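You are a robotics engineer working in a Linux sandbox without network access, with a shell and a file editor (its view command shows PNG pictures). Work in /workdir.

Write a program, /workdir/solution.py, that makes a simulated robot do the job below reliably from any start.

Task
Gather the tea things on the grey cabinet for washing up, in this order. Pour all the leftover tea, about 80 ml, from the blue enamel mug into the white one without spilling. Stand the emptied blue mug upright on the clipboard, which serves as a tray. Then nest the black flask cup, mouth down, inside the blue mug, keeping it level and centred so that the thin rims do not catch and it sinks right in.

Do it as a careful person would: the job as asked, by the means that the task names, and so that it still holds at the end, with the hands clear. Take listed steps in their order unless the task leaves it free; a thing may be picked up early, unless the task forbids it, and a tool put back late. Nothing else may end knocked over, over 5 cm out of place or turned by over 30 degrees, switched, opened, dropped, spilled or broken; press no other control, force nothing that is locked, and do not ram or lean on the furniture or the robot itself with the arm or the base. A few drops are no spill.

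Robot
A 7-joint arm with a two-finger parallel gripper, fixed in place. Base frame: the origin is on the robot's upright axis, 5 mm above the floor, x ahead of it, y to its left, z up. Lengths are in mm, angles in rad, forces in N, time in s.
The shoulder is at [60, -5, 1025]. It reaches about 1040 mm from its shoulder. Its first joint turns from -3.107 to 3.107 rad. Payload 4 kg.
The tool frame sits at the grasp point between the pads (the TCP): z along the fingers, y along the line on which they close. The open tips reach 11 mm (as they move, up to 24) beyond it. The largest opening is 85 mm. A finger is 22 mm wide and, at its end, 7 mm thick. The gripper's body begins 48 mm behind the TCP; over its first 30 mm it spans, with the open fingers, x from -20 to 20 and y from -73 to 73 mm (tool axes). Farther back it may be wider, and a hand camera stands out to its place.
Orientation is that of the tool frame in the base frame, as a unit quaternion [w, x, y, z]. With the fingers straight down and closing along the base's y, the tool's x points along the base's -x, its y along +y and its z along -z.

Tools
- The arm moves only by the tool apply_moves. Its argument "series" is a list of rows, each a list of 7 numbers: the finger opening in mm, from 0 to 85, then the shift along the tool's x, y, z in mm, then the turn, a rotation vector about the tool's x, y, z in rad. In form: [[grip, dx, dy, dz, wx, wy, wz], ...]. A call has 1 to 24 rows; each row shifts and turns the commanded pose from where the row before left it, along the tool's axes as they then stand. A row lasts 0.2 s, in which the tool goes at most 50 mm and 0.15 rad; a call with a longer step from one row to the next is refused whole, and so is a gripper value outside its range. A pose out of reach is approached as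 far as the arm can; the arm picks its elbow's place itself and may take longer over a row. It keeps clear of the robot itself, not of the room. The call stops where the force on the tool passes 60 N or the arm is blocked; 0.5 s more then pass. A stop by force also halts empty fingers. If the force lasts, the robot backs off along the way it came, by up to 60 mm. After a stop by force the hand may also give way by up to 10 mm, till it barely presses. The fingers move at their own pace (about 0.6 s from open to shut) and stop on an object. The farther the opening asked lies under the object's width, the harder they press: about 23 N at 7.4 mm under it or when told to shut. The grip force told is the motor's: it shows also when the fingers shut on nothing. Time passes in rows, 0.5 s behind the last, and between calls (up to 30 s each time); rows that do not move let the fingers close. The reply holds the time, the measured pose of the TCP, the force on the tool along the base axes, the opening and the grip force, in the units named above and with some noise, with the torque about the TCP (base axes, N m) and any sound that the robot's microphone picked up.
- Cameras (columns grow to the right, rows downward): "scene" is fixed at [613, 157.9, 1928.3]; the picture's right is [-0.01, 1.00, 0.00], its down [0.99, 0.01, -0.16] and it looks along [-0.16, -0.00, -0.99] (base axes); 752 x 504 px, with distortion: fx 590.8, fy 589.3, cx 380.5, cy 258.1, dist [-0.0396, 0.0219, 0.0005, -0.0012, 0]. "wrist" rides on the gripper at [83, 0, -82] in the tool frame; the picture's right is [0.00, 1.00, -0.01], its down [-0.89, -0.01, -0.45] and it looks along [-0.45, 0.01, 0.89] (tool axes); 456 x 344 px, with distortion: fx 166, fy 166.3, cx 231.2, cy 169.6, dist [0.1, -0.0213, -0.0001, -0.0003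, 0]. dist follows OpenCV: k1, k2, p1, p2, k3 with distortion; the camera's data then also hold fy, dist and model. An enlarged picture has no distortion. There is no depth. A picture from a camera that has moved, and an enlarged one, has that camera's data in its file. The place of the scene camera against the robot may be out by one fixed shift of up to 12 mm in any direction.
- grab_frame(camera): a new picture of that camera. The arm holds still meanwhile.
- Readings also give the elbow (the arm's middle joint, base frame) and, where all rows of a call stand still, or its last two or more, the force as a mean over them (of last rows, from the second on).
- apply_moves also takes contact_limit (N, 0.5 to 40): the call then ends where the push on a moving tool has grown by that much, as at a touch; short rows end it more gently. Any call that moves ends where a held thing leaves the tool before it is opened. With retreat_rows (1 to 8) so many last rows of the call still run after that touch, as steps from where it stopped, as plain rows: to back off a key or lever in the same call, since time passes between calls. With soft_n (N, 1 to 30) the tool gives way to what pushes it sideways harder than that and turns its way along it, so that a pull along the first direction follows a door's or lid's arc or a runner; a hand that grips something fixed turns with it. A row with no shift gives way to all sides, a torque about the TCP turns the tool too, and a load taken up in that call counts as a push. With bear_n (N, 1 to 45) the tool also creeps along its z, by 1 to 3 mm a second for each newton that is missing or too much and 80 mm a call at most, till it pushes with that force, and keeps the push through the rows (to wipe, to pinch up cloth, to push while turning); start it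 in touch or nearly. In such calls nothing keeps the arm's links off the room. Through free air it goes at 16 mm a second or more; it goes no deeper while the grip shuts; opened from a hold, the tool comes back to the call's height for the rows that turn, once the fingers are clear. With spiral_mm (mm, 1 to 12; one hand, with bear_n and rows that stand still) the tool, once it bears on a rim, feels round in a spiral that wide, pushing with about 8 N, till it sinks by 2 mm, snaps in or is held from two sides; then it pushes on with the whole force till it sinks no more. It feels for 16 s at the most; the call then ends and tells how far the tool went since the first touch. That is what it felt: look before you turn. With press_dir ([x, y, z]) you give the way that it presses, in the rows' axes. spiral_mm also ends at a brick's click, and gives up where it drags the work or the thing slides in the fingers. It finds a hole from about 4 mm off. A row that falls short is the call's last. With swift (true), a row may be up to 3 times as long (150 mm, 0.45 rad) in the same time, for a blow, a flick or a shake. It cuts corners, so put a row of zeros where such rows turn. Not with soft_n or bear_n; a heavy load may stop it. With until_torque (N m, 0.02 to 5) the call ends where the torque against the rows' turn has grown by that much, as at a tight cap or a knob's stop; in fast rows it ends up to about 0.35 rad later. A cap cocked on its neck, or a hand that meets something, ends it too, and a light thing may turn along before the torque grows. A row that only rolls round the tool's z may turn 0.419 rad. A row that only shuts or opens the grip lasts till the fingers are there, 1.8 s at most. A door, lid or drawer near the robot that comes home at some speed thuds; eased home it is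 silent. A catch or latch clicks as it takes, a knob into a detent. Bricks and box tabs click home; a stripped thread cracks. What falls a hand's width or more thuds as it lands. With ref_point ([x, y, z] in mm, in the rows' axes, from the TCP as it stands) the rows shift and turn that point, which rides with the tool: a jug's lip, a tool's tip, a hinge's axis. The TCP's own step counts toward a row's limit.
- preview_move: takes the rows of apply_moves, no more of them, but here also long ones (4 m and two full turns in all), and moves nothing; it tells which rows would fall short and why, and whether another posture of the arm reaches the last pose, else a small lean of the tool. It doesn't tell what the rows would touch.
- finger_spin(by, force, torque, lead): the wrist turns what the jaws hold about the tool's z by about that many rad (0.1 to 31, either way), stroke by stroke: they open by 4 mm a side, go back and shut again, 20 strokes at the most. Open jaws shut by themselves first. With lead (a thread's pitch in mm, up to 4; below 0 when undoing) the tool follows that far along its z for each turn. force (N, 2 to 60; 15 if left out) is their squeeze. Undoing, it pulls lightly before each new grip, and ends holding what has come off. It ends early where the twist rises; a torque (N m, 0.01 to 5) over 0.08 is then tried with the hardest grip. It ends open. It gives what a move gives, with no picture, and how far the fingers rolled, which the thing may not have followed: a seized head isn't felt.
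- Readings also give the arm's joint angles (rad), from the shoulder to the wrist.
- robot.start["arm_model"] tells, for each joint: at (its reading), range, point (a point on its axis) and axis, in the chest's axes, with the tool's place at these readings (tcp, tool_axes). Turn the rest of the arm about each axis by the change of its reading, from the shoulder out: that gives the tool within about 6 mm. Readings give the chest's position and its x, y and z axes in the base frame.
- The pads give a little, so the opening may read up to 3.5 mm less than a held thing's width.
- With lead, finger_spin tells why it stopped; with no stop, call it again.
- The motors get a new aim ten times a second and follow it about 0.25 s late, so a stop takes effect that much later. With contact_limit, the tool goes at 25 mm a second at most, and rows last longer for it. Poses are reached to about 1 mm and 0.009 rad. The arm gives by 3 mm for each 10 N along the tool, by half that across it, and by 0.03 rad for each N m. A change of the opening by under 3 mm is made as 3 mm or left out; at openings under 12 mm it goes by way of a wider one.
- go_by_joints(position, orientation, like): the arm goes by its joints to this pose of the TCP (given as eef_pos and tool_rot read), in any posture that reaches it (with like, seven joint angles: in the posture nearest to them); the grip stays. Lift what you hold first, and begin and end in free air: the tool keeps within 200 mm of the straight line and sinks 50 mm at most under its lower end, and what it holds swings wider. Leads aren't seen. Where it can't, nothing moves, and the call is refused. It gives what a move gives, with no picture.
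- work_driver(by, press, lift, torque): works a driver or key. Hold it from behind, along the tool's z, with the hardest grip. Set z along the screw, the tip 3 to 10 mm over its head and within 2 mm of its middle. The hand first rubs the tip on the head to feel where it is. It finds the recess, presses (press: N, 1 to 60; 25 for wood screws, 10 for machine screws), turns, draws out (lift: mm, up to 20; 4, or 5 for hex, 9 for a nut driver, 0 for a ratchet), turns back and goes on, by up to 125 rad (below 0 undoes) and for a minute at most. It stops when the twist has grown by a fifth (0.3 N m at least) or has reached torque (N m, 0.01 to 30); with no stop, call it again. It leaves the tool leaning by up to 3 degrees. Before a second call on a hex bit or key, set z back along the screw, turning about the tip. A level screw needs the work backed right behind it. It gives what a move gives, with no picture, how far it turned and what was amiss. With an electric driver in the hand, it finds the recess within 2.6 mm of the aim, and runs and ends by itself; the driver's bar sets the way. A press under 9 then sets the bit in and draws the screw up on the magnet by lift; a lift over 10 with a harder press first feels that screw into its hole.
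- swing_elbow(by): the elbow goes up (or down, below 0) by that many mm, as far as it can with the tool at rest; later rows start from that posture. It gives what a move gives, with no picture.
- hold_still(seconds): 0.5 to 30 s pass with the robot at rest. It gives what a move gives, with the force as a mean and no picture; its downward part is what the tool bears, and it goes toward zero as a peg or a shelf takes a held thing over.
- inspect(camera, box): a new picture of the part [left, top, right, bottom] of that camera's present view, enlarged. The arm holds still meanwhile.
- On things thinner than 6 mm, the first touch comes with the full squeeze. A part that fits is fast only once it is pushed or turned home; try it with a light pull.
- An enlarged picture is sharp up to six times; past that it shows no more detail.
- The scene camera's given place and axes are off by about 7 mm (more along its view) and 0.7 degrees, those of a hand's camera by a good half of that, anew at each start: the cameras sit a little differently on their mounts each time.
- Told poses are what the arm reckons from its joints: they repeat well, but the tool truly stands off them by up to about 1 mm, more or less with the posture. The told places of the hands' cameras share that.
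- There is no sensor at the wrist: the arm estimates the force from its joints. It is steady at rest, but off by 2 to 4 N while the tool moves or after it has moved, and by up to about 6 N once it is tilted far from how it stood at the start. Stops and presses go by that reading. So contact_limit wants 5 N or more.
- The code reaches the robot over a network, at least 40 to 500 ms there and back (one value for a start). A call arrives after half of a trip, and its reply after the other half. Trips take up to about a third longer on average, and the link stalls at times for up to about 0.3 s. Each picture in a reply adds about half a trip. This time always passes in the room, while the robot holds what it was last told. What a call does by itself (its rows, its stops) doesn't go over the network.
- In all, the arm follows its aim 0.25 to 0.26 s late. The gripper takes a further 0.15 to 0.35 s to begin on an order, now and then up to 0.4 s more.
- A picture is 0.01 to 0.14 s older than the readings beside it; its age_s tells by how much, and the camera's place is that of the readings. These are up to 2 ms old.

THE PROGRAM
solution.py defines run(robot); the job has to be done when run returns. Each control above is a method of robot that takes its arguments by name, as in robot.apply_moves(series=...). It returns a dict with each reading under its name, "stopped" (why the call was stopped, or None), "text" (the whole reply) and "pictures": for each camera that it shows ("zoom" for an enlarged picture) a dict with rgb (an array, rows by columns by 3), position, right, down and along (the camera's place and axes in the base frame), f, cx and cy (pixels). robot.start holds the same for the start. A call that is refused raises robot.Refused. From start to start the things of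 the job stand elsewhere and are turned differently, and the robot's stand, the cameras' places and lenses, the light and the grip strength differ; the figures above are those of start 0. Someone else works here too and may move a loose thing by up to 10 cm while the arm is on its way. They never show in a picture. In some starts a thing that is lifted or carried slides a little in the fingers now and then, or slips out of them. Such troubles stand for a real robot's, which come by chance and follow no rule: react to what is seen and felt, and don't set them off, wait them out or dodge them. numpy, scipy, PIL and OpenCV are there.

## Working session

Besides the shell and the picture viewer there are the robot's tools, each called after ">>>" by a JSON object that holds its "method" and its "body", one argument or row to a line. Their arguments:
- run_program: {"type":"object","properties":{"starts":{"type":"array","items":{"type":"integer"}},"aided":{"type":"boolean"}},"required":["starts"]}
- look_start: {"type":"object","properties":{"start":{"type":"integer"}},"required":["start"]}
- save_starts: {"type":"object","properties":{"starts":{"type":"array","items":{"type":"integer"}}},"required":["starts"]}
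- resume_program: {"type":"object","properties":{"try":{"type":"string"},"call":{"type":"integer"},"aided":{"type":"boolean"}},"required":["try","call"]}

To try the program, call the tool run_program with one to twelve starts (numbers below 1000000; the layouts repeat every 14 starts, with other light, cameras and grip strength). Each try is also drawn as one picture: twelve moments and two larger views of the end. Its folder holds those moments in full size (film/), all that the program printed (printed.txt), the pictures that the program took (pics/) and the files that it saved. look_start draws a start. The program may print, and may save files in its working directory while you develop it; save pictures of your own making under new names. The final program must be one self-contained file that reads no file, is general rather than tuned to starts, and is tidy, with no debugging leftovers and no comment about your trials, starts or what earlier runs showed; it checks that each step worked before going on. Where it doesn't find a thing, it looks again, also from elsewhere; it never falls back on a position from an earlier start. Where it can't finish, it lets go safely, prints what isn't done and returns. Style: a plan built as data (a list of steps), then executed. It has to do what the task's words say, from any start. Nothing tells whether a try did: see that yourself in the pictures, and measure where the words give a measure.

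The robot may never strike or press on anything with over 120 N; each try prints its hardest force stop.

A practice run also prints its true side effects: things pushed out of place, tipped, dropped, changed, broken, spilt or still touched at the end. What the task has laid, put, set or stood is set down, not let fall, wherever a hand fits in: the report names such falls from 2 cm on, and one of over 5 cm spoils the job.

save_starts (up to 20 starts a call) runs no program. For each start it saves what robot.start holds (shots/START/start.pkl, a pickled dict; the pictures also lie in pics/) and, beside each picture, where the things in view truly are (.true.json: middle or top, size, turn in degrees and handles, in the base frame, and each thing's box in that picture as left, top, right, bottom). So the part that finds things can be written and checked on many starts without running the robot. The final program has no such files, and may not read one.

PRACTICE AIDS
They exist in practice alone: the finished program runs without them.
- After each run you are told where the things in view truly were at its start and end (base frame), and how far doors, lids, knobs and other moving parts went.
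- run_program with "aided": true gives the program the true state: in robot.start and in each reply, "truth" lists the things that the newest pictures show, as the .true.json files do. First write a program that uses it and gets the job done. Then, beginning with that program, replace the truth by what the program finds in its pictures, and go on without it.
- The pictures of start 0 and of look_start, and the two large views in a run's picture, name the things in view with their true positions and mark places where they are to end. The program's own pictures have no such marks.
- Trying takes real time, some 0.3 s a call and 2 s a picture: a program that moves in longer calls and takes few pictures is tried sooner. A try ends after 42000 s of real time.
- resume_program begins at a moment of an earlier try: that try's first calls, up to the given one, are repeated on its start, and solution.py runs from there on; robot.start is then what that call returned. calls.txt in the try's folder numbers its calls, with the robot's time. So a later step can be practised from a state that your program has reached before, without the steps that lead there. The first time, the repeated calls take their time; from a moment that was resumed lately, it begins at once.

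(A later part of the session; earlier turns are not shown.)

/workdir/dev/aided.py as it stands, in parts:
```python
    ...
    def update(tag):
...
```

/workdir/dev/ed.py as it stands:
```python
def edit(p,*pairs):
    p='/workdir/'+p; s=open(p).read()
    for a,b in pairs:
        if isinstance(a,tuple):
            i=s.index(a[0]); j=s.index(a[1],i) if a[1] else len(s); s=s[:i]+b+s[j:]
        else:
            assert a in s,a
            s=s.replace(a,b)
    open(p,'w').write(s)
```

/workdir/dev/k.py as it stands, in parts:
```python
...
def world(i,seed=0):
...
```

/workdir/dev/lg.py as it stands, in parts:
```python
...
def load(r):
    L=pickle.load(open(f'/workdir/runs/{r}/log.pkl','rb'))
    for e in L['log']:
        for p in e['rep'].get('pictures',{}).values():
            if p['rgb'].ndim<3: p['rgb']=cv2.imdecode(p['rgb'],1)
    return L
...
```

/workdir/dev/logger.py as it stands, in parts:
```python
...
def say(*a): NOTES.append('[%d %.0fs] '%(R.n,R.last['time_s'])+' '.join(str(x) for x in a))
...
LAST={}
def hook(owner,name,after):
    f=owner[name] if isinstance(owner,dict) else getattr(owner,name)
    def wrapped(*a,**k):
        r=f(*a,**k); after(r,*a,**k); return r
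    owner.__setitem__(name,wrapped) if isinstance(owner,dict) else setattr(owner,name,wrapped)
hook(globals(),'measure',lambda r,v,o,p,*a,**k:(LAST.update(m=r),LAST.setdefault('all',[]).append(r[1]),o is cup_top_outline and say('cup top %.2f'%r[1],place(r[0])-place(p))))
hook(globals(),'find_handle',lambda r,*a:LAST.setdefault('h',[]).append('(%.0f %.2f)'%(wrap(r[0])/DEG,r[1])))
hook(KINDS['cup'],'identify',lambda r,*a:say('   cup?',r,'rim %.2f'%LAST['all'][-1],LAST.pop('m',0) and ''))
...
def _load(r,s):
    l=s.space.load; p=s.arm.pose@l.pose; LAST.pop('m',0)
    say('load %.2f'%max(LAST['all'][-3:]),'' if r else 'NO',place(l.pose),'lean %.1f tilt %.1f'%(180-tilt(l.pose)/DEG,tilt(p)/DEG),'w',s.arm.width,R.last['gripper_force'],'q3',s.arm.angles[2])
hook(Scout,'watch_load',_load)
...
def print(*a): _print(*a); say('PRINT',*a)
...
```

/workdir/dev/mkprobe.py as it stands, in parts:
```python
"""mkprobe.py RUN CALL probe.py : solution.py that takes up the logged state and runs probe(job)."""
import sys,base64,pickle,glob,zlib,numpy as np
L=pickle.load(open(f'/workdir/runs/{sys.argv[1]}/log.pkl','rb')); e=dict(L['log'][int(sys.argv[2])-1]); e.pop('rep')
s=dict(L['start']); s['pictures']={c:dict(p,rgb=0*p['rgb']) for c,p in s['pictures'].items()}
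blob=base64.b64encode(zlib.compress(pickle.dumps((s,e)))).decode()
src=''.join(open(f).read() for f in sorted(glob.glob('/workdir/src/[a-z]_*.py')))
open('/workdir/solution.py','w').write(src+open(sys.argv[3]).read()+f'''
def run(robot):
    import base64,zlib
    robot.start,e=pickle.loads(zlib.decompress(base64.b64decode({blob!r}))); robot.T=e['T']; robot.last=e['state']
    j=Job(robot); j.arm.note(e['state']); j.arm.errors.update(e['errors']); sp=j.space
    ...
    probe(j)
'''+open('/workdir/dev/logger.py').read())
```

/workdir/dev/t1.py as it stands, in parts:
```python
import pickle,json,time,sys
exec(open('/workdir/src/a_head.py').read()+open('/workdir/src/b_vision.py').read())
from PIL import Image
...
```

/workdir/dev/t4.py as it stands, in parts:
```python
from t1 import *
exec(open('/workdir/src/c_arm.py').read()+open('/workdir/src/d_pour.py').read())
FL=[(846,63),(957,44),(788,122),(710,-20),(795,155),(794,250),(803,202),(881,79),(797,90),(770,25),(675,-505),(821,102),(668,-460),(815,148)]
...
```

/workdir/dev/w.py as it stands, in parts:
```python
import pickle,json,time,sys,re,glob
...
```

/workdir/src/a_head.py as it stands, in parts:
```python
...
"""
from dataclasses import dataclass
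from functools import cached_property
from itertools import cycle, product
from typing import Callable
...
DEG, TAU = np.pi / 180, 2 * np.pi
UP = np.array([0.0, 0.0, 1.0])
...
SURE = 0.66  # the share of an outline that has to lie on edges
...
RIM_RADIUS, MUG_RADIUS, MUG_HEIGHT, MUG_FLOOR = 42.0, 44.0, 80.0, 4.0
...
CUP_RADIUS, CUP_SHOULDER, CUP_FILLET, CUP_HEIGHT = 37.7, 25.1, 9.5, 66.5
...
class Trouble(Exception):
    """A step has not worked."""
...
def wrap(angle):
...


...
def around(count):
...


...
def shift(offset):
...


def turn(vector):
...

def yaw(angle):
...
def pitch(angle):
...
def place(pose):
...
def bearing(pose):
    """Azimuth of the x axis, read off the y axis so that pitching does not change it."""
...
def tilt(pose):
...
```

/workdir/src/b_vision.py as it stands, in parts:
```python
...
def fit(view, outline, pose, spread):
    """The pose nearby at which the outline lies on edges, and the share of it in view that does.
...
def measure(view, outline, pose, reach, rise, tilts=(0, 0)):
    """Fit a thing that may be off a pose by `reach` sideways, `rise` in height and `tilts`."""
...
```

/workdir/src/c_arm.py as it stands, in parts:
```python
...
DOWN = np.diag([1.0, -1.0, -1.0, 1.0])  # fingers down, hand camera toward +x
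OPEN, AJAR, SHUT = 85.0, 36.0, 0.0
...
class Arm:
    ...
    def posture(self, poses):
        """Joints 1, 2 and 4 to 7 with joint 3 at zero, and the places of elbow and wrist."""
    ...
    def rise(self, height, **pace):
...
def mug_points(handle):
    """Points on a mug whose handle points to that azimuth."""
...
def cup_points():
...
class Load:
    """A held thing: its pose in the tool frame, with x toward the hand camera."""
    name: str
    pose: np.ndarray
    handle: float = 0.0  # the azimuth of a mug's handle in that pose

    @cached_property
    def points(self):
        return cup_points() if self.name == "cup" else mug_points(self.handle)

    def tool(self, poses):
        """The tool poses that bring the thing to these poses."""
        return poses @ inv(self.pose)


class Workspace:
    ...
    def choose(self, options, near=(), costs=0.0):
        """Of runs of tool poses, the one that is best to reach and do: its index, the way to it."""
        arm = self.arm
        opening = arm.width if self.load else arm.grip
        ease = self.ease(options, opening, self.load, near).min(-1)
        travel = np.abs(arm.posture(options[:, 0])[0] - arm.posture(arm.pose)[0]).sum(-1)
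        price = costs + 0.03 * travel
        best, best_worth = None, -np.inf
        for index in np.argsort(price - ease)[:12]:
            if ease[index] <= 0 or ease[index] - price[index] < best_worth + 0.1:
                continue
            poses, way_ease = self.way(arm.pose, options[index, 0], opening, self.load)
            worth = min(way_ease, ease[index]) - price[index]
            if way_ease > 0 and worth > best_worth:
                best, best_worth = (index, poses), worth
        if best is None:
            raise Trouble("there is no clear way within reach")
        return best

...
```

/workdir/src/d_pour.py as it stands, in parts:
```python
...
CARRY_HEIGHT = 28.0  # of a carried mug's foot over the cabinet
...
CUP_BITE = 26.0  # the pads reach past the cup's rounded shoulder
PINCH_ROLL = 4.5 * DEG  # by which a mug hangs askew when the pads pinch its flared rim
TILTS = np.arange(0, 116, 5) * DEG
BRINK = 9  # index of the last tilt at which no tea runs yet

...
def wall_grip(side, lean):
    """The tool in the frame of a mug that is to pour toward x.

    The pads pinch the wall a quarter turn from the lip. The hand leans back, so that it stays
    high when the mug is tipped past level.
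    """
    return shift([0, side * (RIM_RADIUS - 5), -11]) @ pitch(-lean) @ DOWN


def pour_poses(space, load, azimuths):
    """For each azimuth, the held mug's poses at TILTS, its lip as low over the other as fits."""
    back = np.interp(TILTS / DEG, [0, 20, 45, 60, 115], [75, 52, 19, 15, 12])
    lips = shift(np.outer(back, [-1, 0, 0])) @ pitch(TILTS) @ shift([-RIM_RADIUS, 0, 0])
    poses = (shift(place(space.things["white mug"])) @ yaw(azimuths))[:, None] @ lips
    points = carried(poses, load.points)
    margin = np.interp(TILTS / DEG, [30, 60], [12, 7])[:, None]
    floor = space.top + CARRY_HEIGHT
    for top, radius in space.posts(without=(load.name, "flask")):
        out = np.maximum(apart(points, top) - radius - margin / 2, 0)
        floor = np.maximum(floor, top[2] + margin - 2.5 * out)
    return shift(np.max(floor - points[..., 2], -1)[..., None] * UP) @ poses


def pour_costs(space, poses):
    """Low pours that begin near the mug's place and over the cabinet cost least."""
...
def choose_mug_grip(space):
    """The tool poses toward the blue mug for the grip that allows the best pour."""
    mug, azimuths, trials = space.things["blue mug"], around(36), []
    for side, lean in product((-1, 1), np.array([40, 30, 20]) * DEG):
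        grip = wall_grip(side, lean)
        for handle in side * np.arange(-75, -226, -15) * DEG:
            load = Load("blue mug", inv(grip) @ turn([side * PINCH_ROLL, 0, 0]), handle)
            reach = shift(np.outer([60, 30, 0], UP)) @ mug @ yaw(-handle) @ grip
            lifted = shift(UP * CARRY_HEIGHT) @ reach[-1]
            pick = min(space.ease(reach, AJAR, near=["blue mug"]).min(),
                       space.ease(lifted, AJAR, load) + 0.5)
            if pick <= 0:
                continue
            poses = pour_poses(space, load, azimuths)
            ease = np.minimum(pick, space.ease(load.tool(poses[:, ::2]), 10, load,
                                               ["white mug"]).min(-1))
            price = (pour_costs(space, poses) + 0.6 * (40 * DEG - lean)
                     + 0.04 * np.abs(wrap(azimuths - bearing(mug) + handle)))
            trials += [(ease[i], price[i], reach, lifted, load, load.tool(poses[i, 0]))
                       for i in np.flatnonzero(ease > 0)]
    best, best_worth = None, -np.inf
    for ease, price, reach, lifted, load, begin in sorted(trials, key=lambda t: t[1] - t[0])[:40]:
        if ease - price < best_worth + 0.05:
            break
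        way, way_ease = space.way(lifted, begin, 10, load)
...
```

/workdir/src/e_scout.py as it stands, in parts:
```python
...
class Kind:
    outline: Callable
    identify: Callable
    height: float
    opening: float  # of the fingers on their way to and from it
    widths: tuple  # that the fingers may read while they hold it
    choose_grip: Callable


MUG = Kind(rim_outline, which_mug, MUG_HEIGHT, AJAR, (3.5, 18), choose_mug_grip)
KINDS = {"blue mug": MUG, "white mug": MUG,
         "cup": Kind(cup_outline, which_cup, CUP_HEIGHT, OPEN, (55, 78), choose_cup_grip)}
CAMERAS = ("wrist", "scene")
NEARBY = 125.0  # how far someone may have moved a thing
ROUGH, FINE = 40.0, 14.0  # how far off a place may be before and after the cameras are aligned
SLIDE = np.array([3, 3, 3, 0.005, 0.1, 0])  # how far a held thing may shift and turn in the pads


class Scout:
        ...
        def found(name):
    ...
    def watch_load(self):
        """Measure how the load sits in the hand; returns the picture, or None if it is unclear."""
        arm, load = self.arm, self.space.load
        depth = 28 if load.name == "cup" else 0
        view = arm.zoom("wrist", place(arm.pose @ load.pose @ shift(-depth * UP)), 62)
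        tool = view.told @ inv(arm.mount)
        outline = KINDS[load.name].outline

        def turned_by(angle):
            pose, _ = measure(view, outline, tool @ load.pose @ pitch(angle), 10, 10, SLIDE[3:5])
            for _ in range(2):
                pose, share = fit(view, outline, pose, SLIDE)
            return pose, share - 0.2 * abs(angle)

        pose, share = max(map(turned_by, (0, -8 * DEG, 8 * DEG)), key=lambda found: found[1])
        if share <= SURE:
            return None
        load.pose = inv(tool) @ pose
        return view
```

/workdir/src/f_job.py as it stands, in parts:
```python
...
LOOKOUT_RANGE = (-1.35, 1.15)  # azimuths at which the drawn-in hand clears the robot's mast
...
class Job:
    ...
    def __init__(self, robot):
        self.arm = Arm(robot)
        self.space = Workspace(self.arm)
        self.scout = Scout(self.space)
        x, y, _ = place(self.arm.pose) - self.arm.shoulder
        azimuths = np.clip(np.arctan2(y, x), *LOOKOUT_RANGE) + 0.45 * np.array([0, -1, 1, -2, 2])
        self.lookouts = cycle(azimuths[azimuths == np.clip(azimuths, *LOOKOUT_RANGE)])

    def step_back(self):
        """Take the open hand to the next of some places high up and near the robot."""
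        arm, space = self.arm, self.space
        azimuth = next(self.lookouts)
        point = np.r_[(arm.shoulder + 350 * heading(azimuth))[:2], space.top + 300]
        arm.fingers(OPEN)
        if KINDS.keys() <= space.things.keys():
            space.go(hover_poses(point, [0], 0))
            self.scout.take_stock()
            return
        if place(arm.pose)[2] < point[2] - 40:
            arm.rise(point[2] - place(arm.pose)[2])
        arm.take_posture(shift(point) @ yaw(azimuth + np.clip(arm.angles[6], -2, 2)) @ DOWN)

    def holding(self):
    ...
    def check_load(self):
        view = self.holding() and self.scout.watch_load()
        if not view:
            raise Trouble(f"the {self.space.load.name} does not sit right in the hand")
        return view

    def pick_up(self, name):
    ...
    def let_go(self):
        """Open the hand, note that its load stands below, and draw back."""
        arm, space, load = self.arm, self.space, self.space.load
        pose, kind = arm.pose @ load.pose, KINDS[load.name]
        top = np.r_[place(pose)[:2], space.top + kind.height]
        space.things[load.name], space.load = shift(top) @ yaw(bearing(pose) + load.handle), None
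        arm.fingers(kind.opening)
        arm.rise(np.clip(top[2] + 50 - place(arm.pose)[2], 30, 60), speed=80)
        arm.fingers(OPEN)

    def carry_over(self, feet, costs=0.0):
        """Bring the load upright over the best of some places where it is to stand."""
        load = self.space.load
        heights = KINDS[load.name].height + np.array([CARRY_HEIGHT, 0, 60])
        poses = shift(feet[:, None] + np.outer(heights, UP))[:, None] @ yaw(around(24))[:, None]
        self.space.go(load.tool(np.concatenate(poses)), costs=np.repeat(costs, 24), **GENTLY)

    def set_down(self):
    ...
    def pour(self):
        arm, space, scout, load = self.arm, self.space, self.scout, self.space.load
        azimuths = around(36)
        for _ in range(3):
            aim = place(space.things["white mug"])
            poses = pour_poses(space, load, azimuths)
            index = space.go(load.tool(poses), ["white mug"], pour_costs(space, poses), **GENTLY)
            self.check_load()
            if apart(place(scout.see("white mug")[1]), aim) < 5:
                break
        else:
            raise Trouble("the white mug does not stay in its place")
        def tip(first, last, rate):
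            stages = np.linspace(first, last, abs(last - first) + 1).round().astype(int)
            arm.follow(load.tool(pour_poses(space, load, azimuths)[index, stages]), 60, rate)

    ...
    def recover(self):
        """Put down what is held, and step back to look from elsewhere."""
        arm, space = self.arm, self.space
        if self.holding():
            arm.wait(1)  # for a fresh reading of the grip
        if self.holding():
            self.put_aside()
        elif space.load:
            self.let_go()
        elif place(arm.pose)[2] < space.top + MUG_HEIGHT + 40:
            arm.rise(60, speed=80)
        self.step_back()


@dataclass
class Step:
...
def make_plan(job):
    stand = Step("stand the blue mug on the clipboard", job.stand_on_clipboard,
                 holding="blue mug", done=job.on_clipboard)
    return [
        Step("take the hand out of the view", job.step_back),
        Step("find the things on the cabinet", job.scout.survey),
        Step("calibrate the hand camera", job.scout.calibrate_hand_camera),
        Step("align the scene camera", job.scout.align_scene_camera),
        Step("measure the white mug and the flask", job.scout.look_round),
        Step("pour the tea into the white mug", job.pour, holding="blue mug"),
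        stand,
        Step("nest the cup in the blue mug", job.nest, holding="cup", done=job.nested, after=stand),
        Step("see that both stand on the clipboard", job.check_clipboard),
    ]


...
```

>>> {"method": "resume_program", "body": {
  "try": "015_start5",
  "call": 37,
  "aided": true
}}

```text
start 5: the program ran to its end; ended at 987 s after 416 calls; force stops 0; side effects: none; picture: runs/018_start5/film.png
truly, at the start (base frame, mm): enamel mug middle [481.0, 211.0, 931.0], turned 180.0 degrees; enamel mug middle [594.0, 125.0, 931.0], turned -146.0 degrees; clipboard middle [491.0, 501.0, 900.0], turned -125.0 degrees; flask cup middle [675.0, 375.0, 924.0], turned 106.0 degrees
truly, at the end (base frame, mm): enamel mug middle [481.0, 209.0, 931.0], turned -179.0 degrees; enamel mug middle [594.0, 125.0, 931.0], turned -146.0 degrees; clipboard middle [491.0, 501.0, 900.0], turned -125.0 degrees; flask cup middle [675.0, 375.0, 924.0], turned 106.0 degrees; vacuum flask middle [789.0, 253.0, 1018.0], turned -18.0 degrees
grip 20 30 yaw 180  fz 1 [-19.    1.   10.4] | 27s [-20.6   5.    8.8] | 33s [-22.   9.   8.]
grip 23 30 yaw 175  fz 4 [-17.4   1.   10.4] | 21s [-19.    6.    8.8]
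grip 17 30 yaw -180  fz 2 [-21.2   1.    9.6] | 15s [-22.2   4.    8.8]
grip 20 40 yaw 177  fz 6 [-21.1   3.   14. ] | 3s [-22.   6.  12.] | 16s [-22.9   9.   10.4]
grip 16 40 yaw 171  fz 5 [-25.2   3.   13.2] | 27s [-28.2   8.   10.4] | 33s [-28.8  11.    9.2]
grip 11 30 yaw 175  fz 2 [-29.4   1.   10. ] | 3s [-57.4   0.    6.4]
grip 20 30 yaw -176  fz 3 [-19.    1.   10.4] | 21s [-20.7   5.    8.8] | 27s [-22.4   9.    8. ]
grip 23 30 yaw 173  fz 3 [-16.9   1.   10.8] | 15s [-18.4   4.    9.6] | 21s [-20.    8.    8.4]
grip 17 30 yaw 174  fz 3 [-23.    2.    9.6]
grip 20 40 yaw -180  fz 6 [-21.1   2.   14.8] | 2s [-22.5   5.   12.8]
grip 16 40 yaw 174  fz 6 [-24.4   2.   13.2] | 3s [-51.3   0.    7.6]
grip 11 30 yaw 179  fz 4 [-29.3   1.   10.4] | 2s [-29.9   4.    9.2] | 9s [-30.9   6.    8.8] | 21s [-32.7   9.    8. ]
grip 20 30 yaw 161  fz 4 [-19.9   1.   10.4]
grip 23 30 yaw -178  fz 2 [-17.    1.   11.6] | 8s [-20.    8.    8.4] | 15s [-21.5  11.    7.6]
grip 17 30 yaw 178  fz 1 [-22.5   2.    9.2] | 21s [-23.1   6.    8.4]
grip 20 40 yaw 173  fz 6 [-19.8   3.   14.8] | 3s [-21.3   5.   13.2] | 21s [-22.8  10.   10.8]
grip 16 40 yaw 172  fz 5 [-25.2   2.   13.2] | 2s [-27.    4.   12.4] | 9s [-28.3   7.   10.8] | 21s [-30.5  13.    8.8]
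grip 11 30 yaw 172  fz 4 [-29.5   2.   10. ] | 3s [-30.2   4.    9.2] | 33s [-31.2   6.    8.8]
grip 20 30 yaw 173  fz 2 [-19.9   1.   10. ]
grip 23 30 yaw -178  fz 4 [-17.4   1.   11.2] | 8s [-19.2   6.    8.8] | 21s [-20.9  10.    8. ]
grip 17 30 yaw 173  fz 4 [-23.    2.    9.6] | 2s [-32.7  10.    8. ]
grip 20 40 yaw 166  fz 7 [-20.7   2.   14.4] | 3s [-22.6   9.   10.8]
grip 16 40 yaw 175  fz 5 [-24.3   2.   13.2] | 2s [-25.6   4.   12.4]
grip 11 30 yaw -180  fz 3 [-29.3   1.   10. ] | 2s [-30.    4.    9.2]
cpu 3
```

```bash
cd /workdir/dev; sed -i "s/o=\['grip %d %d yaw %d'%(depth,lean,M()\['yaw'\])\]/o=['%d %d'%(depth,lean)]/; s/o+=\['T'\*t,'fz %.0f'%R.last\['wrist_force'\]\[2\],s\[2:\]\]/o+=['T'*t,s[2:]]/" p2.py; (echo "GRIPS=[(21,30),(11,30),(22,25),(23,20),(19,35)]*9; SECONDS=12; YAW=180"; cat p2.py) > p2a.py; python3 mkprobe.py 015_start5 37 p2a.py
```

```text
(no output)
```

>>> {"method": "resume_program", "body": {
  "try": "015_start5",
  "call": 37,
  "aided": true
}}

```text
start 5: the program ran to its end; ended at 1158 s after 571 calls; force stops 0; side effects: none; picture: runs/019_start5/film.png
truly, at the start (base frame, mm): enamel mug middle [481.0, 211.0, 931.0], turned 180.0 degrees; enamel mug middle [594.0, 125.0, 931.0], turned -146.0 degrees; clipboard middle [491.0, 501.0, 900.0], turned -125.0 degrees; flask cup middle [675.0, 375.0, 924.0], turned 106.0 degrees
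truly, at the end (base frame, mm): enamel mug middle [486.0, 205.0, 931.0], turned 175.0 degrees; enamel mug middle [594.0, 125.0, 931.0], turned -146.0 degrees; clipboard middle [491.0, 501.0, 900.0], turned -125.0 degrees; flask cup middle [675.0, 375.0, 924.0], turned 106.0 degrees; vacuum flask middle [789.0, 253.0, 1018.0], turned -18.0 degrees
21 30  [-18.1   0.   10.4]
11 30  [-28.3   2.   10. ] | 2s [-29.8   4.    9.2]
22 25  [-17.9   1.    9.2]
23 20  [-17.2   1.    8. ] | 8s [-18.8   3.    7.6]
19 35  [-20.6   1.   12. ] | 15s [-21.8   5.   10. ]
21 30  [-18.1   1.   10.8] | 8s [-20.1   4.    9.2]
11 30  [-28.2   2.   10. ] | 2s [-36.   8.   8.] | 8s [-36.6  10.    8. ]
22 25  [-19.1   1.    8.8] | 16s [-20.8   5.    8. ]
23 20  [-17.5   1.    8. ] | 9s [-19.5   3.    7.6]
19 35  [-21.4   1.   11.6]
21 30  [-18.8   1.   10.4] | 8s [-19.7   3.    9.2]
11 30  [-28.5   2.   10. ] | 2s [-30.    4.    9.2]
22 25  [-17.9   1.    8.8]
23 20  [-16.5   1.    8. ] | 2s [-17.9   5.    7.2] | 15s [-19.6   8.    6.8]
19 35  [-20.3   1.   12. ] | 15s [-22.8   7.    9.2]
21 30  [-18.5   0.   10.4] | 9s [-20.2   4.    9.2]
11 30  [-29.8   1.   10. ] | 2s [-31.2   4.    9.2] | 9s [-32.4   6.    8.8]
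22 25  [-18.4   1.    8.8] | 9s [-22.5  11.    6.8]
23 20  [-16.8   1.    8. ]
19 35  [-20.9   1.   12. ]
21 30  [-18.9   1.   10. ]
11 30  [-30.   1.  10.] | 2s [-31.2   4.    9.2]
22 25  [-16.6   1.    9.2] | 3s [-44.5   2.    8.4]
23 20  [-16.5   1.    8. ]
19 35  [-21.2   1.   11.2] | 2s [-41.6   7.    8.4]
21 30  [-18.5   1.   10.4]
11 30  [-30.3   1.   10. ] | 2s [-30.8   4.    9.2]
22 25  [-17.6   1.    9.2]
23 20  [-15.9   1.    8. ] | 2s [-23.9   7.    6.8]
19 35  [-21.1   1.   11.2] | 15s [-23.2  11.    8.4]
21 30  [-18.5   0.   10.8]
11 30  [-30.1   1.   10. ] | 2s [-31.6   4.    9.2] | 8s [-33.2   7.    8.4]
22 25  [-18.1   1.    8.8]
23 20  [-16.1   1.    8.4]
19 35  [-20.8   2.   11.6]
21 30  [-18.5   1.   10.4]
11 30  [-28.3   2.   10. ] | 2s [-30.3   4.    9.2] | 15s [-32.    7.    8.4]
22 25  [-18.7   1.    8.8]
23 20  [-17.1   1.    8. ] | 15s [-19.    4.    7.2]
19 35  [-21.6   2.   10.8] | 3s [-35.9  14.    8. ]
21 30  [-19.    1.   11.6]
11 30  [-29.   2.  10.] | 2s [-29.5   4.    9.2]
22 25  [-18.3   1.    9.2]
23 20  [-16.   1.   8.]
19 35  [-20.8   1.   12. ] | 2s [-21.5   4.   10.4] | 15s [-22.8   9.    8.8]
cpu 3
```

```bash
cd /workdir/dev; for r in ../runs/015*; do echo $r $(grep " flask " $r/notes.txt | sed -E 's/^\[[0-9]+ [0-9]+s\] flask //; s/ 11[0-9.]+ *\]/]/; s/None//' | uniq | tr -s ' ' | tr '\n' ';') | cut -c1-260; done
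python3 - <<'E'
from ed import edit
edit('src/d_pour.py',
('''PINCH_ROLL = 4.5 * DEG  # by which a mug hangs askew when the pads pinch its flared rim
''',''),
('''    The pads pinch the wall a quarter turn from the lip. The hand leans back, so that it stays
    high when the mug is tipped past level.
    """
    return shift([0, side * (RIM_RADIUS - 5), -11]) @ pitch(-lean) @ DOWN
''','''    The pads pinch the wall a quarter turn from the lip, as deep as the inner finger's link allows.
    The hand leans back, so that it stays high when the mug is tipped past level.
    """
    depth = np.interp(lean / DEG, [30, 40], [21, 12])
    return shift([0, side * (RIM_RADIUS - 4), -depth]) @ pitch(-lean) @ DOWN
'''),
('np.array([40, 30, 20]) * DEG):','np.array([30, 20, 40]) * DEG):'),
('Load("blue mug", inv(grip) @ turn([side * PINCH_ROLL, 0, 0]), handle)','Load("blue mug", inv(grip), handle)'),
('np.outer([60, 30, 0], UP)) @ mug','np.outer([68, 34, 0], UP)) @ mug'),
('0.6 * (40 * DEG - lean)','4 * abs(lean - 30 * DEG)'))
edit('src/c_arm.py',
('''    @cached_property
    def points(self):
        return cup_points() if self.name == "cup" else mug_points(self.handle)
''','''    def __post_init__(self):
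        self.points = cup_points() if self.name == "cup" else mug_points(self.handle)
        self.gripped = self.pose

    def slide(self):
        """How far it has slid out of the grip."""
        return place(inv(self.pose) - inv(self.gripped))[2]
'''))
edit('src/a_head.py',('from functools import cached_property\n',''))
edit('src/e_scout.py',
('''    choose_grip: Callable


MUG = Kind(rim_outline, which_mug, MUG_HEIGHT, AJAR, (3.5, 18), choose_mug_grip)
KINDS = {"blue mug": MUG, "white mug": MUG,
         "cup": Kind(cup_outline, which_cup, CUP_HEIGHT, OPEN, (55, 78), choose_cup_grip)}
''','''    roll: float  # by which it may sit askew between the pads
    slide: float  # past which it has to be gripped anew
    choose_grip: Callable


MUG = Kind(rim_outline, which_mug, MUG_HEIGHT, AJAR, (3.5, 18), 0.03, 6, choose_mug_grip)
CUP = Kind(cup_outline, which_cup, CUP_HEIGHT, OPEN, (55, 78), 0.005, 12, choose_cup_grip)
KINDS = {"blue mug": MUG, "white mug": MUG, "cup": CUP}
'''),
('''SLIDE = np.array([3, 3, 3, 0.005, 0.1, 0])  # how far a held thing may shift and turn in the pads
''',''),
(('''        outline = KINDS[load.name].outline
''','''        if share <= SURE:
            return None
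        load.pose'''),
'''        kind, last = KINDS[load.name], tool @ load.pose
        spread = np.array([3, 3, 3, kind.roll, 0.1, 0])

        def turned_by(angle):
            pose, _ = measure(view, kind.outline, last @ pitch(angle), 10, 10, spread[3:5])
            for _ in range(2):
                pose, share = fit(view, kind.outline, pose, spread)
            return pose, share - 0.2 * abs(angle)

        pose, share = fit(view, kind.outline, last, spread)
        if share < 0.78 or norm(place(pose) - place(last)) > 0.7:
            pose, share = max(map(turned_by, (0, -8 * DEG, 8 * DEG)), key=lambda found: found[1])
'''))
edit('src/f_job.py',
('''        self.lookouts = cycle(azimuths[azimuths == np.clip(azimuths, *LOOKOUT_RANGE)])
''','''        self.lookouts = deque(azimuths[azimuths == np.clip(azimuths, *LOOKOUT_RANGE)])
'''),
('''to the next of some places high up''','''to a place high up'''),
('azimuth = next(self.lookouts)','azimuth = self.lookouts[0]'),
('''            arm.rise(60, speed=80)
        self.step_back()
''','''            arm.rise(60, speed=80)
        self.lookouts.rotate(-1)
        self.step_back()
'''),
('''        view = self.holding() and self.scout.watch_load()
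        if not view:
            raise Trouble(f"the {self.space.load.name} does not sit right in the hand")
''','''        load = self.space.load
        view = self.holding() and self.scout.watch_load()
        if not view or load.slide() > KINDS[load.name].slide:
            raise Trouble(f"the {load.name} does not sit right in the hand")
'''),
('30, 60), speed=80)','30, 70), speed=80)'),
('''        Step("align the scene camera"''','''        Step("take the hand out of the view again", job.step_back),
        Step("align the scene camera"'''),
('tries=5','tries=6'))
edit('src/a_head.py',('from dataclasses import dataclass\nfrom itertools import cycle, product','from collections import deque\nfrom dataclasses import dataclass\nfrom itertools import product'))
edit('dev/logger.py',("hook(globals(),'find_handle'","hook(globals(),'fit',lambda r,*a:LAST.setdefault('fits',[]).append(r[1]))\nhook(Arm,'zoom',lambda *a,**k:LAST.update(fits=[]))\nhook(globals(),'find_handle'"),
("say('load %.2f'%max(LAST['all'][-3:]),","say('load %.2f/%d'%(max(LAST['fits']),len(LAST['fits'])),"),
("'lean %.1f tilt %.1f'%(180-tilt(l.pose)/DEG,tilt(p)/DEG)","'lean %.1f roll %.1f slide %.1f tilt %.1f true %s'%(180-tilt(l.pose)/DEG,l.pose[1,2]/DEG,l.slide(),tilt(p)/DEG,R.T.get(l.name,{}).get('tilt'))"))
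E
(python3 k.py 0 > ../tmp/k0.txt & python3 k.py 1 > ../tmp/k1.txt; wait); cat ../tmp/k[01].txt | sed -E 's/ok .*\|B/ok |B/; s/\|C.*//'
```

```text
../runs/015_start14 14.9 [ 860.3 38.9] ;19.5 [ 852.1 61.9] [846.0, 63.0, 1022.0];30.1 [ 856.1 65.9] [846.0, 63.0, 1022.0];13.3 13.3 [ 856.1 65.9] [846.0, 63.0, 1022.0];15.7 15.7 [ 856.1 65.9] [846.0, 63.0, 1022.0];
../runs/015_start15 15.1 [ 972.9 40.4] ;17.5 17.5 [ 972.9 40.4] [946.0, 46.0, 1027.0];17.1 [ 955.8 37.4] [946.0, 46.0, 1027.0];16.1 16.1 [ 955.8 37.4] [946.0, 46.0, 1027.0];14.0 14.0 [ 955.8 37.4] [946.0, 46.0, 1027.0];
../runs/015_start16 5.3 [ 798.2 92.2] ;7.6 [ 798. 108.1] [780.0, 121.0, 1026.0];9.9 [ 794. 108.1] [780.0, 121.0, 1026.0];6.0 6.0 [ 794. 108.1] [780.0, 121.0, 1026.0];6.9 6.9 [ 794. 108.1] [780.0, 121.0, 1026.0];
../runs/015_start17 12.7 [ 738.9 -23.1] [710.0, -20.0, 1036.0];17.8 [ 729.5 -30.5] [710.0, -20.0, 1036.0];29.4 [ 721.5 -14.5] [710.0, -20.0, 1036.0];24.8 24.8 [ 721.5 -14.5] [710.0, -20.0, 1036.0];14.3 14.6 [ 721.5 -14.5] [710.0, -20.0, 1036.0];
../runs/015_start18 24.0 [ 775.8 159.3] ;24.0 [ 792.7 154.2] [785.0, 156.0, 1024.0];32.0 [ 792.7 154.2] [785.0, 156.0, 1024.0];24.0 24.0 [ 792.7 154.2] [785.0, 156.0, 1024.0];
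../runs/015_start19 15.7 [ 799.3 254.7] ;21.8 [ 801.8 246.9] [789.0, 253.0, 1018.0];31.5 [ 793.8 250.9] [789.0, 253.0, 1018.0];16.8 16.8 [ 793.8 250.9] [789.0, 253.0, 1018.0];11.2 11.2 [ 793.8 250.9] [789.0, 253.0, 1018.0];
../runs/015_start20 10.5 [ 812.3 200.4] ;21.5 [ 803.7 201.1] [788.0, 202.0, 1026.0];18.5 [ 803.7 201.1] [788.0, 202.0, 1026.0];13.0 13.0 [ 803.7 201.1] [788.0, 202.0, 1026.0];8.0 8.0 [ 803.7 201.1] [788.0, 202.0, 1026.0];
../runs/015_start21 15.3 [ 896.7 70.4] ;20.5 20.5 [ 896.7 70.4] [881.0, 79.0, 1020.0];22.2 [ 888.3 75.9] [881.0, 79.0, 1020.0];17.6 17.6 [ 888.3 75.9] [881.0, 79.0, 1020.0];11.7 14.1 [ 888.3 75.9] [881.0, 79.0, 1020.0];
../runs/015_start23 9.6 [ 794.8 32.2] [761.0, 38.0, 1024.0];25.6 25.6 [ 794.8 32.2] [761.0, 38.0, 1024.0];26.5 [ 771.9 41.4] [761.0, 38.0, 1024.0];25.9 [ 767.9 37.4] [761.0, 38.0, 1024.0];9.2 9.4 [ 767.9 37.4] [761.0, 38.0, 1024.0];7.8 7.8 [ 767.9 37.4] [761.0
../runs/015_start5 23.7 [ 788.1 257. ] ;30.6 [ 798.7 256.7] [789.0, 253.0, 1018.0];43.2 [ 798.7 256.7] [789.0, 253.0, 1018.0];25.2 25.2 [ 798.7 256.7] [789.0, 253.0, 1018.0];23.8 23.8 [ 798.7 256.7] [789.0, 253.0, 1018.0];29.9 29.9 [ 798.7 256.7] [789.0, 253.0
../runs/015_start8 22.6 [ 792.6 91.6] ;30.1 [ 803.7 101.3] [795.0, 100.0, 1023.0];46.8 [ 803.7 101.3] [795.0, 100.0, 1023.0];22.7 22.7 [ 803.7 101.3] [795.0, 100.0, 1023.0];23.9 23.9 [ 803.7 101.3] [795.0, 100.0, 1023.0];
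../runs/015_start9 10.6 [ 764.1 10.2] [761.0, 38.0, 1024.0];13.3 15.0 [ 764.1 10.2] [761.0, 38.0, 1024.0];18.7 [ 773.3 38.9] [761.0, 38.0, 1024.0];16.4 [ 769.3 38.9] [761.0, 38.0, 1024.0];11.9 11.9 [ 769.3 38.9] [761.0, 38.0, 1024.0];11.5 12.1 [ 769.3 38.9] [7
28 0  ok |B (17,0) (18,0) lean30|P 0.6/0.1(16,0) |S 1.0/0.5(27,0) (3,0) 
29 0  ok |B (21,0) (63,0) lean30|P 0.3/0.4(10,0) |S 1.0/0.4(26,0) (3,0) 
30 0  ok |B 1.0/0.9(66,0) 0.8/0.8(18,0) lean30|P 0.2/0.9(24,0) |S 1.0/0.9(35,0) (3,0) 
31 0  TROUBLE there is no clear way within reach 0.7/0.4(5,0) 1.0/0.6(29,0) |B (21,0) (71,0) lean30|P 2s
32 0  ok |B (18,0) 1.0/0.9(56,0) lean30|P (20,0) |S (26,0) (3,0) 
33 0  ok |B (21,0) (70,0) lean30|P (9,0) |S (20,0) (3,0) 
34 0  ok |B (21,0) (40,0) lean30|P (6,0) |S (22,0) (3,0) 
35 0  ok |B (17,0) (68,0) lean30|P (12,0) |S (27,0) (3,0) 
36 0  ok |B (17,0) (62,0) lean30|P (18,0) |S (38,0) (3,0) 
37 0  ok |B (17,0) 0.8/0.8(44,0) lean30|P 0.4/0.4(27,0) |S 1.0/0.4(36,0) (3,0) 
38 0  ok |B (21,0) (24,0) lean30|P (12,0) |S (27,0) (3,0) 
39 0  ok |B (17,0) (71,0) lean30|P 0.4/0.4(12,0) |S 1.0/0.4(27,0) (3,0) 
40 0  ok |B (21,0) (21,0) lean30|P (10,0) |S (24,0) (3,0) 
41 0  ok |B (17,0) (22,0) lean30|P (20,0) |S 1.0/0.1(41,26) (3,0) 
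28 1  ok |B (17,0) (18,0) lean30|P 0.6/0.1(16,0) |S 1.0/0.5(27,0) (3,0) 
29 1  ok |B (21,0) (63,0) lean30|P 0.3/0.4(10,0) |S 1.0/0.4(26,0) (3,0) 
30 1  ok |B 1.0/0.9(66,0) 0.8/0.8(18,0) lean30|P 0.2/0.9(24,0) |S 1.0/0.9(35,0) (3,0) 
31 1  TROUBLE there is no clear way within reach 0.7/0.4(5,0) 1.0/0.7(29,0) |B (21,0) (71,0) lean30|P 3s
32 1  ok |B (18,0) 1.0/0.9(56,0) lean30|P (20,0) |S (26,0) (3,0) 
33 1  ok |B (21,0) (70,0) lean30|P (9,0) |S (20,0) (3,0) 
34 1  ok |B (21,0) (40,0) lean30|P (6,0) |S (22,0) (3,0) 
35 1  ok |B (17,0) (68,0) lean30|P (12,0) |S (27,0) (3,0) 
36 1  ok |B (17,0) (62,0) lean30|P (18,0) |S (38,0) (3,0) 
37 1  ok |B (17,0) 0.8/0.8(44,0) lean30|P 0.1/0.1(27,0) |S 1.0/0.1(36,0) (3,0) 
38 1  ok |B (21,0) (24,0) lean30|P (12,0) |S (27,0) (3,0) 
39 1  ok |B (17,0) (71,0) lean30|P 0.4/0.4(12,0) |S 1.0/0.4(27,0) (3,0) 
40 1  ok |B (21,0) (21,0) lean30|P (10,0) |S (24,0) (3,0) 
41 1  ok |B (17,0) (22,0) lean30|P (20,0) |S 1.0/0.1(41,26) (3,0) 
```

```bash
cd /workdir/dev; cat > k2.py <<'E'
src=open('k.py').read().split("if __name__")[0]; exec(src)
def scan(space,lean):
    mug, azimuths, trials = space.things["blue mug"], around(36), []
    for side in (-1,1):
        grip = wall_grip(side, lean)
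        for handle in side * np.arange(-75, -226, -15) * DEG:
            load = Load("blue mug", inv(grip), handle)
            reach = shift(np.outer([68, 34, 0], UP)) @ mug @ yaw(-handle) @ grip
            lifted = shift(UP * CARRY_HEIGHT) @ reach[-1]
            pick = min(space.ease(reach, AJAR, near=["blue mug"]).min(), space.ease(lifted, AJAR, load) + 0.5)
            if pick <= 0: continue
            poses = pour_poses(space, load, azimuths)
            ease = np.minimum(pick, space.ease(load.tool(poses), 10, load, ["white mug"]).min(-1))
            price = (pour_costs(space, poses) + 0.04 * np.abs(wrap(azimuths - bearing(mug) + handle)))
            trials += [(ease[i], price[i], reach, lifted, load, load.tool(poses[i, 0]),side,i) for i in np.flatnonzero(ease > 0)]
    best, best_worth = None, -np.inf
    for ease, price, reach, lifted, load, begin,side,i in sorted(trials, key=lambda t: t[1] - t[0])[:40]:
        if ease - price < best_worth + 0.05: break
        way, way_ease = space.way(lifted, begin, 10, load)
        if way_ease > 0:
            worth = min(ease, way_ease + 0.5) - price - (way[:, 2, 3].max() - begin[2, 3]) / 400
            if worth > best_worth: best, best_worth = 'n%3d e%.2f p%.2f s%2d az%3d'%(len(trials),ease,price,side,i*10), worth
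    return best
for i in range(14):
    j=world(i+28); print(i,*[scan(j.space,l*DEG) for l in (30,33,36,40)],sep=' | ')
E
python3 k2.py
```

```text
0 | n 22 e0.61 p0.10 s-1 az270 | n 21 e0.67 p0.11 s-1 az270 | n 20 e0.70 p0.11 s-1 az270 | n 18 e0.72 p0.11 s-1 az270
1 | n 10 e0.25 p0.15 s-1 az270 | n  5 e0.35 p0.15 s-1 az270 | n  5 e0.40 p0.15 s-1 az270 | n  5 e0.11 p0.15 s-1 az270
2 | n 51 e0.42 p0.24 s-1 az280 | n 85 e0.43 p0.16 s 1 az120 | n 68 e0.70 p0.16 s 1 az120 | n 51 e0.62 p0.16 s 1 az110
3 | n 22 e0.64 p0.55 s 1 az 90 | n 24 e0.67 p0.56 s 1 az 90 | n 24 e0.69 p0.56 s 1 az 90 | n 22 e0.18 p0.07 s-1 az270
4 | n 99 e0.64 p0.10 s-1 az270 | n132 e0.67 p0.09 s-1 az280 | n132 e0.70 p0.09 s-1 az280 | n105 e0.72 p0.09 s-1 az280
5 | n 99 e0.64 p0.05 s 1 az280 | n110 e0.67 p0.05 s 1 az280 | n110 e0.70 p0.05 s 1 az280 | n 80 e0.72 p0.06 s-1 az290
6 | n 84 e0.64 p0.02 s-1 az260 | n 76 e0.67 p0.02 s-1 az260 | n 62 e0.70 p0.02 s-1 az260 | n 61 e0.72 p0.03 s-1 az260
7 | n140 e0.64 p0.06 s-1 az270 | n110 e0.67 p0.06 s-1 az270 | n 90 e0.70 p0.06 s-1 az270 | n 70 e0.72 p0.06 s-1 az270
8 | n 42 e0.64 p0.13 s 1 az100 | n 33 e0.67 p0.13 s 1 az100 | n 33 e0.70 p0.14 s 1 az 90 | n 20 e0.72 p0.14 s 1 az 90
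9 | n 26 e0.48 p0.17 s-1 az280 | n 25 e0.48 p0.17 s-1 az280 | n 37 e0.52 p0.17 s 1 az100 | n 34 e0.64 p0.17 s 1 az100
10 | n 63 e0.64 p0.07 s-1 az220 | n 44 e0.67 p0.07 s-1 az220 | n 35 e0.70 p0.06 s-1 az230 | n 24 e0.72 p0.06 s-1 az230
11 | n 26 e0.39 p0.14 s 1 az270 | n 28 e0.29 p0.08 s-1 az260 | n 24 e0.47 p0.08 s-1 az260 | n 23 e0.58 p0.13 s-1 az270
12 | n 99 e0.64 p0.06 s-1 az220 | n116 e0.67 p0.06 s-1 az220 | n120 e0.70 p0.06 s-1 az220 | n109 e0.72 p0.06 s-1 az220
13 | n 33 e0.64 p0.15 s 1 az110 | n 66 e0.67 p0.15 s 1 az110 | n 52 e0.70 p0.15 s 1 az110 | n 47 e0.72 p0.15 s 1 az110
```

```bash
cd /workdir/dev; cat > k3.py <<'E'
src=open('k.py').read().split("if __name__")[0]; exec(src)
i=int(sys.argv[1]); j=world(i+28); sp=j.space; arm=j.arm
print({k:place(v) for k,v in sp.things.items()})
j.step_back(); j.pick_up('blue mug'); load=sp.load
print('handle',load.handle/DEG,'load',place(load.pose),'q',arm.posture(arm.pose)[0],'bearing',bearing(arm.pose@load.pose)/DEG,'ease here',sp.ease(arm.pose,10,load))
P=pour_poses(sp,load,around(36)); T=load.tool(P); E=sp.ease(T,10,load,['white mug']); C=pour_costs(sp,P)
for a in np.argsort(-E.min(-1))[:8]:
    w,we=sp.way(arm.pose,T[a,0],10,load)
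    k=E[a].argmin()
    print(a*10,'ease %.2f at %d'%(E[a].min(),k*5),'q',arm.posture(T[a,k])[0],'cost %.2f'%C[a],'way %.2f'%we,place(P[a,0]),arm.posture(T[a,0])[0])
E
python3 k3.py 3; python3 k3.py 1
```

```text
{'blue mug': array([494.7 , 118.22, 989.  ]), 'white mug': array([611.52, -71.21, 989.  ]), 'cup': array([583., 193., 976.]), 'flask': array([ 710.,  -20., 1164.])}
handle 225.0 load [ 10.5  -38.   -18.19] q [ 0.6   0.5   1.49  0.41  1.49 -2.32] bearing -93.0 ease here 1.0
270 ease -0.03 at 115 q [-0.62  1.04  1.08 -1.13  2.03 -0.89] cost 0.07 way 1.00 [ 611.52   45.79 1021.  ] [ 0.37  0.64  1.23  0.49  1.49 -2.04]
260 ease -0.24 at 35 q [-0.03  0.53  1.19 -0.09  1.41 -1.71] cost 0.08 way 0.30 [ 631.84   44.01 1021.  ] [ 0.35  0.76  1.01  0.45  1.64 -2.12]
250 ease -0.76 at 25 q [ 0.1   0.63  1.08  0.08  1.46 -2.03] cost 0.09 way -0.44 [ 651.54   38.73 1021.  ] [ 0.31  0.89  0.75  0.42  1.82 -2.19]
240 ease -1.37 at 20 q [ 0.13  0.75  0.89  0.14  1.61 -2.23] cost 0.10 way -1.19 [ 670.02   30.12 1021.  ] [ 0.27  1.06  0.38  0.41  2.05 -2.24]
280 ease -1.76 at 115 q [-0.58  1.16  0.81 -1.13  2.21 -0.99] cost 0.06 way 1.00 [ 591.2    44.01 1021.  ] [ 0.39  0.53  1.43  0.53  1.34 -1.95]
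100 ease -1.99 at 0 q [-0.48  1.18  0.   -0.52  2.23  1.96] cost 0.64 way -1.99 [ 631.84 -186.43 1073.  ] [-0.48  1.18  0.   -0.52  2.23  1.96]
90 ease -2.20 at 110 q [0.35 1.   1.08 1.24 1.78 0.99] cost 0.49 way -1.53 [ 611.52 -188.21 1073.  ] [-0.53  1.16  0.   -0.56  2.18  1.82]
80 ease -2.30 at 115 q [0.32 1.16 0.81 1.28 1.98 1.09] cost 0.45 way 0.46 [ 591.2  -186.43 1059.06] [-0.57  0.9   0.61 -0.5   1.82  1.89]
{'blue mug': array([619.32,  60.97, 981.  ]), 'white mug': array([722.27, -31.48, 981.  ]), 'cup': array([751., 170., 967.]), 'flask': array([ 946.,   46., 1156.])}
handle 119.99999999999999 load [ 10.5  -38.   -18.19] q [ 0.39  0.69  1.19  0.48  1.5  -2.07] bearing -90.99999999999999 ease here 1.0
270 ease 0.25 at 115 q [-0.48  1.27  0.58 -1.34  2.   -1.22] cost 0.15 way 0.41 [ 722.27   85.52 1052.24] [ 0.37  1.02  0.37  0.52  1.91 -1.8 ]
90 ease -0.75 at 0 q [-0.41  1.27  0.   -0.54  2.03  1.77] cost 0.12 way -0.75 [ 722.27 -148.48 1013.  ] [-0.41  1.27  0.   -0.54  2.03  1.77]
80 ease -0.75 at 0 q [-0.44  1.26  0.   -0.55  1.97  1.64] cost 0.11 way -0.75 [ 701.95 -146.7  1013.  ] [-0.44  1.26  0.   -0.55  1.97  1.64]
100 ease -0.75 at 0 q [-0.37  1.29  0.   -0.51  2.09  1.91] cost 0.12 way -0.75 [ 742.59 -146.7  1013.49] [-0.37  1.29  0.   -0.51  2.09  1.91]
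260 ease -1.21 at 0 q [ 0.35  1.2   0.    0.55  2.15 -1.84] cost 0.18 way -1.21 [ 742.59   83.75 1058.45] [ 0.35  1.2   0.    0.55  2.15 -1.84]
110 ease -1.33 at 0 q [-0.33  1.27  0.   -0.49  2.16  2.04] cost 0.19 way -1.33 [ 762.29 -141.42 1037.93] [-0.33  1.27  0.   -0.49  2.16  2.04]
250 ease -1.59 at 0 q [ 0.32  1.23  0.    0.5   2.19 -2.  ] cost 0.15 way -1.59 [ 762.29   78.47 1044.56] [ 0.32  1.23  0.    0.5   2.19 -2.  ]
280 ease -1.70 at 115 q [-0.45  1.52  0.   -1.5   2.2  -1.57] cost 0.08 way 0.58 [ 701.95   83.75 1026.86] [ 0.38  0.83  0.86  0.51  1.57 -1.8 ]
```

```bash
cd /workdir/dev; python3 - <<'E'
from ed import edit
edit('src/d_pour.py',
('BRINK = 9 ','AZIMUTHS = around(90)  # toward which the tea may be poured\nBRINK = 9 '),
('def pour_poses(space, load, azimuths):','def pour_poses(space, load, azimuths=AZIMUTHS):'),
('    mug, azimuths, trials = space.things["blue mug"], around(36), []','    mug, trials = space.things["blue mug"], []'),
('''            poses = pour_poses(space, load, azimuths)
            ease = np.minimum(pick, space.ease(load.tool(poses[:, ::2]), 10, load,
                                               ["white mug"]).min(-1))
''','''            poses = pour_poses(space, load)
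            ease = np.minimum(pick, space.ease(load.tool(poses), 10, load, ["white mug"]).min(-1))
'''),
('wrap(azimuths - bearing(mug)','wrap(AZIMUTHS - bearing(mug)'),
('np.array([30, 20, 40]) * DEG):','np.array([30, 20, 40]) * DEG):'),
('[:40]:','[:80]:'))
edit('src/f_job.py',
('''        azimuths = around(36)
''',''),
('poses = pour_poses(space, load, azimuths)','poses = pour_poses(space, load)'),
('pour_poses(space, load, azimuths)[index, stages]','pour_poses(space, load, AZIMUTHS[[index]])[0, stages]'))
edit('src/c_arm.py',('np.argsort(price - ease)[:12]','np.argsort(price - ease + 9 * (ease <= 0))[:16]'))
E
(python3 k.py 0 > ../tmp/k0.txt & python3 k.py 1 > ../tmp/k1.txt; wait); cat ../tmp/k[01].txt | sed -E 's/ok .*\|B/ok |B/; s/\|C.* //'
```

```text
28 0  ok |B (17,0) (18,0) lean30|P 0.5/0.5(26,74) |S 1.0/0.4(27,0) (3,0) 12s
29 0  ok |B (21,0) (14,0) lean30|P 0.2/1.0(18,0) |S (39,0) (3,0) 5s
30 0  ok |B 1.0/0.9(66,0) 0.8/0.8(18,0) lean30|P 0.5/1.0(24,0) |S 1.0/0.8(35,0) (3,0) 9s
31 0  ok |B (21,0) 0.7/0.6(48,0) lean30|P 0.8/0.5(33,40) |S 1.0/0.5(43,0) (3,0) 9s
32 0  ok |B (18,0) 1.0/0.9(56,0) lean30|P (19,0) |S (26,0) (3,0) 9s
33 0  ok |B (21,0) (70,0) lean30|P (9,0) |S (20,0) (3,0) 9s
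34 0  ok |B (21,0) (40,0) lean30|P (5,0) |S (22,0) (3,0) 6s
35 0  ok |B (17,0) (72,0) lean30|P (11,0) |S 1.0/0.9(26,0) (3,0) 8s
36 0  ok |B (17,0) (62,0) lean30|P (19,0) |S (39,0) (3,0) 10s
37 0  ok |B (17,0) 1.0/0.9(67,0) lean30|P 0.5/0.4(10,0) |S 1.0/0.4(22,0) (3,0) 8s
38 0  ok |B (21,0) (24,0) lean30|P (11,0) |S (26,0) (3,0) 6s
39 0  ok |B (17,0) (71,0) lean30|P 0.5/0.5(11,0) |S 1.0/0.3(27,0) (3,0) 13s
40 0  ok |B (21,0) (21,0) lean30|P (10,0) |S (24,0) (3,0) 8s
41 0  ok |B (17,0) (18,0) lean30|P (20,0) |S 1.0/0.0(37,0) (3,0) 14s
28 1  ok |B (17,0) (18,0) lean30|P 0.5/0.5(26,74) |S 1.0/0.4(27,0) (3,0) 12s
29 1  ok |B (21,0) (14,0) lean30|P 0.2/1.0(18,0) |S (39,0) (3,0) 4s
30 1  ok |B 1.0/0.9(66,0) 0.8/0.8(18,0) lean30|P 0.5/1.0(24,0) |S 1.0/0.8(35,0) (3,0) 9s
31 1  ok |B (21,0) (78,0) lean30|P 0.7/0.4(58,0) |S 1.0/0.5(43,0) (3,0) 10s
32 1  ok |B (18,0) 1.0/0.9(56,0) lean30|P (19,0) |S (26,0) (3,0) 9s
33 1  ok |B (21,0) (70,0) lean30|P (9,0) |S (20,0) (3,0) 9s
34 1  ok |B (21,0) (40,0) lean30|P (5,0) |S (22,0) (3,0) 6s
35 1  ok |B (17,0) (72,0) lean30|P (11,0) |S 1.0/0.9(26,0) (3,0) 8s
36 1  ok |B (17,0) (62,0) lean30|P (19,0) |S (39,0) (3,0) 10s
37 1  ok |B (17,0) 1.0/0.9(67,0) lean30|P 0.5/0.4(10,0) |S 1.0/0.4(22,0) (3,0) 8s
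38 1  ok |B (21,0) (24,0) lean30|P (11,0) |S (26,0) (3,0) 6s
39 1  ok |B (17,0) (71,0) lean30|P 0.5/0.5(11,0) |S 1.0/0.3(27,0) (3,0) 13s
40 1  ok |B (21,0) (21,0) lean30|P (10,0) |S (24,0) (3,0) 8s
41 1  ok |B (17,0) (18,0) lean30|P (20,0) |S 1.0/0.0(37,0) (3,0) 14s
```

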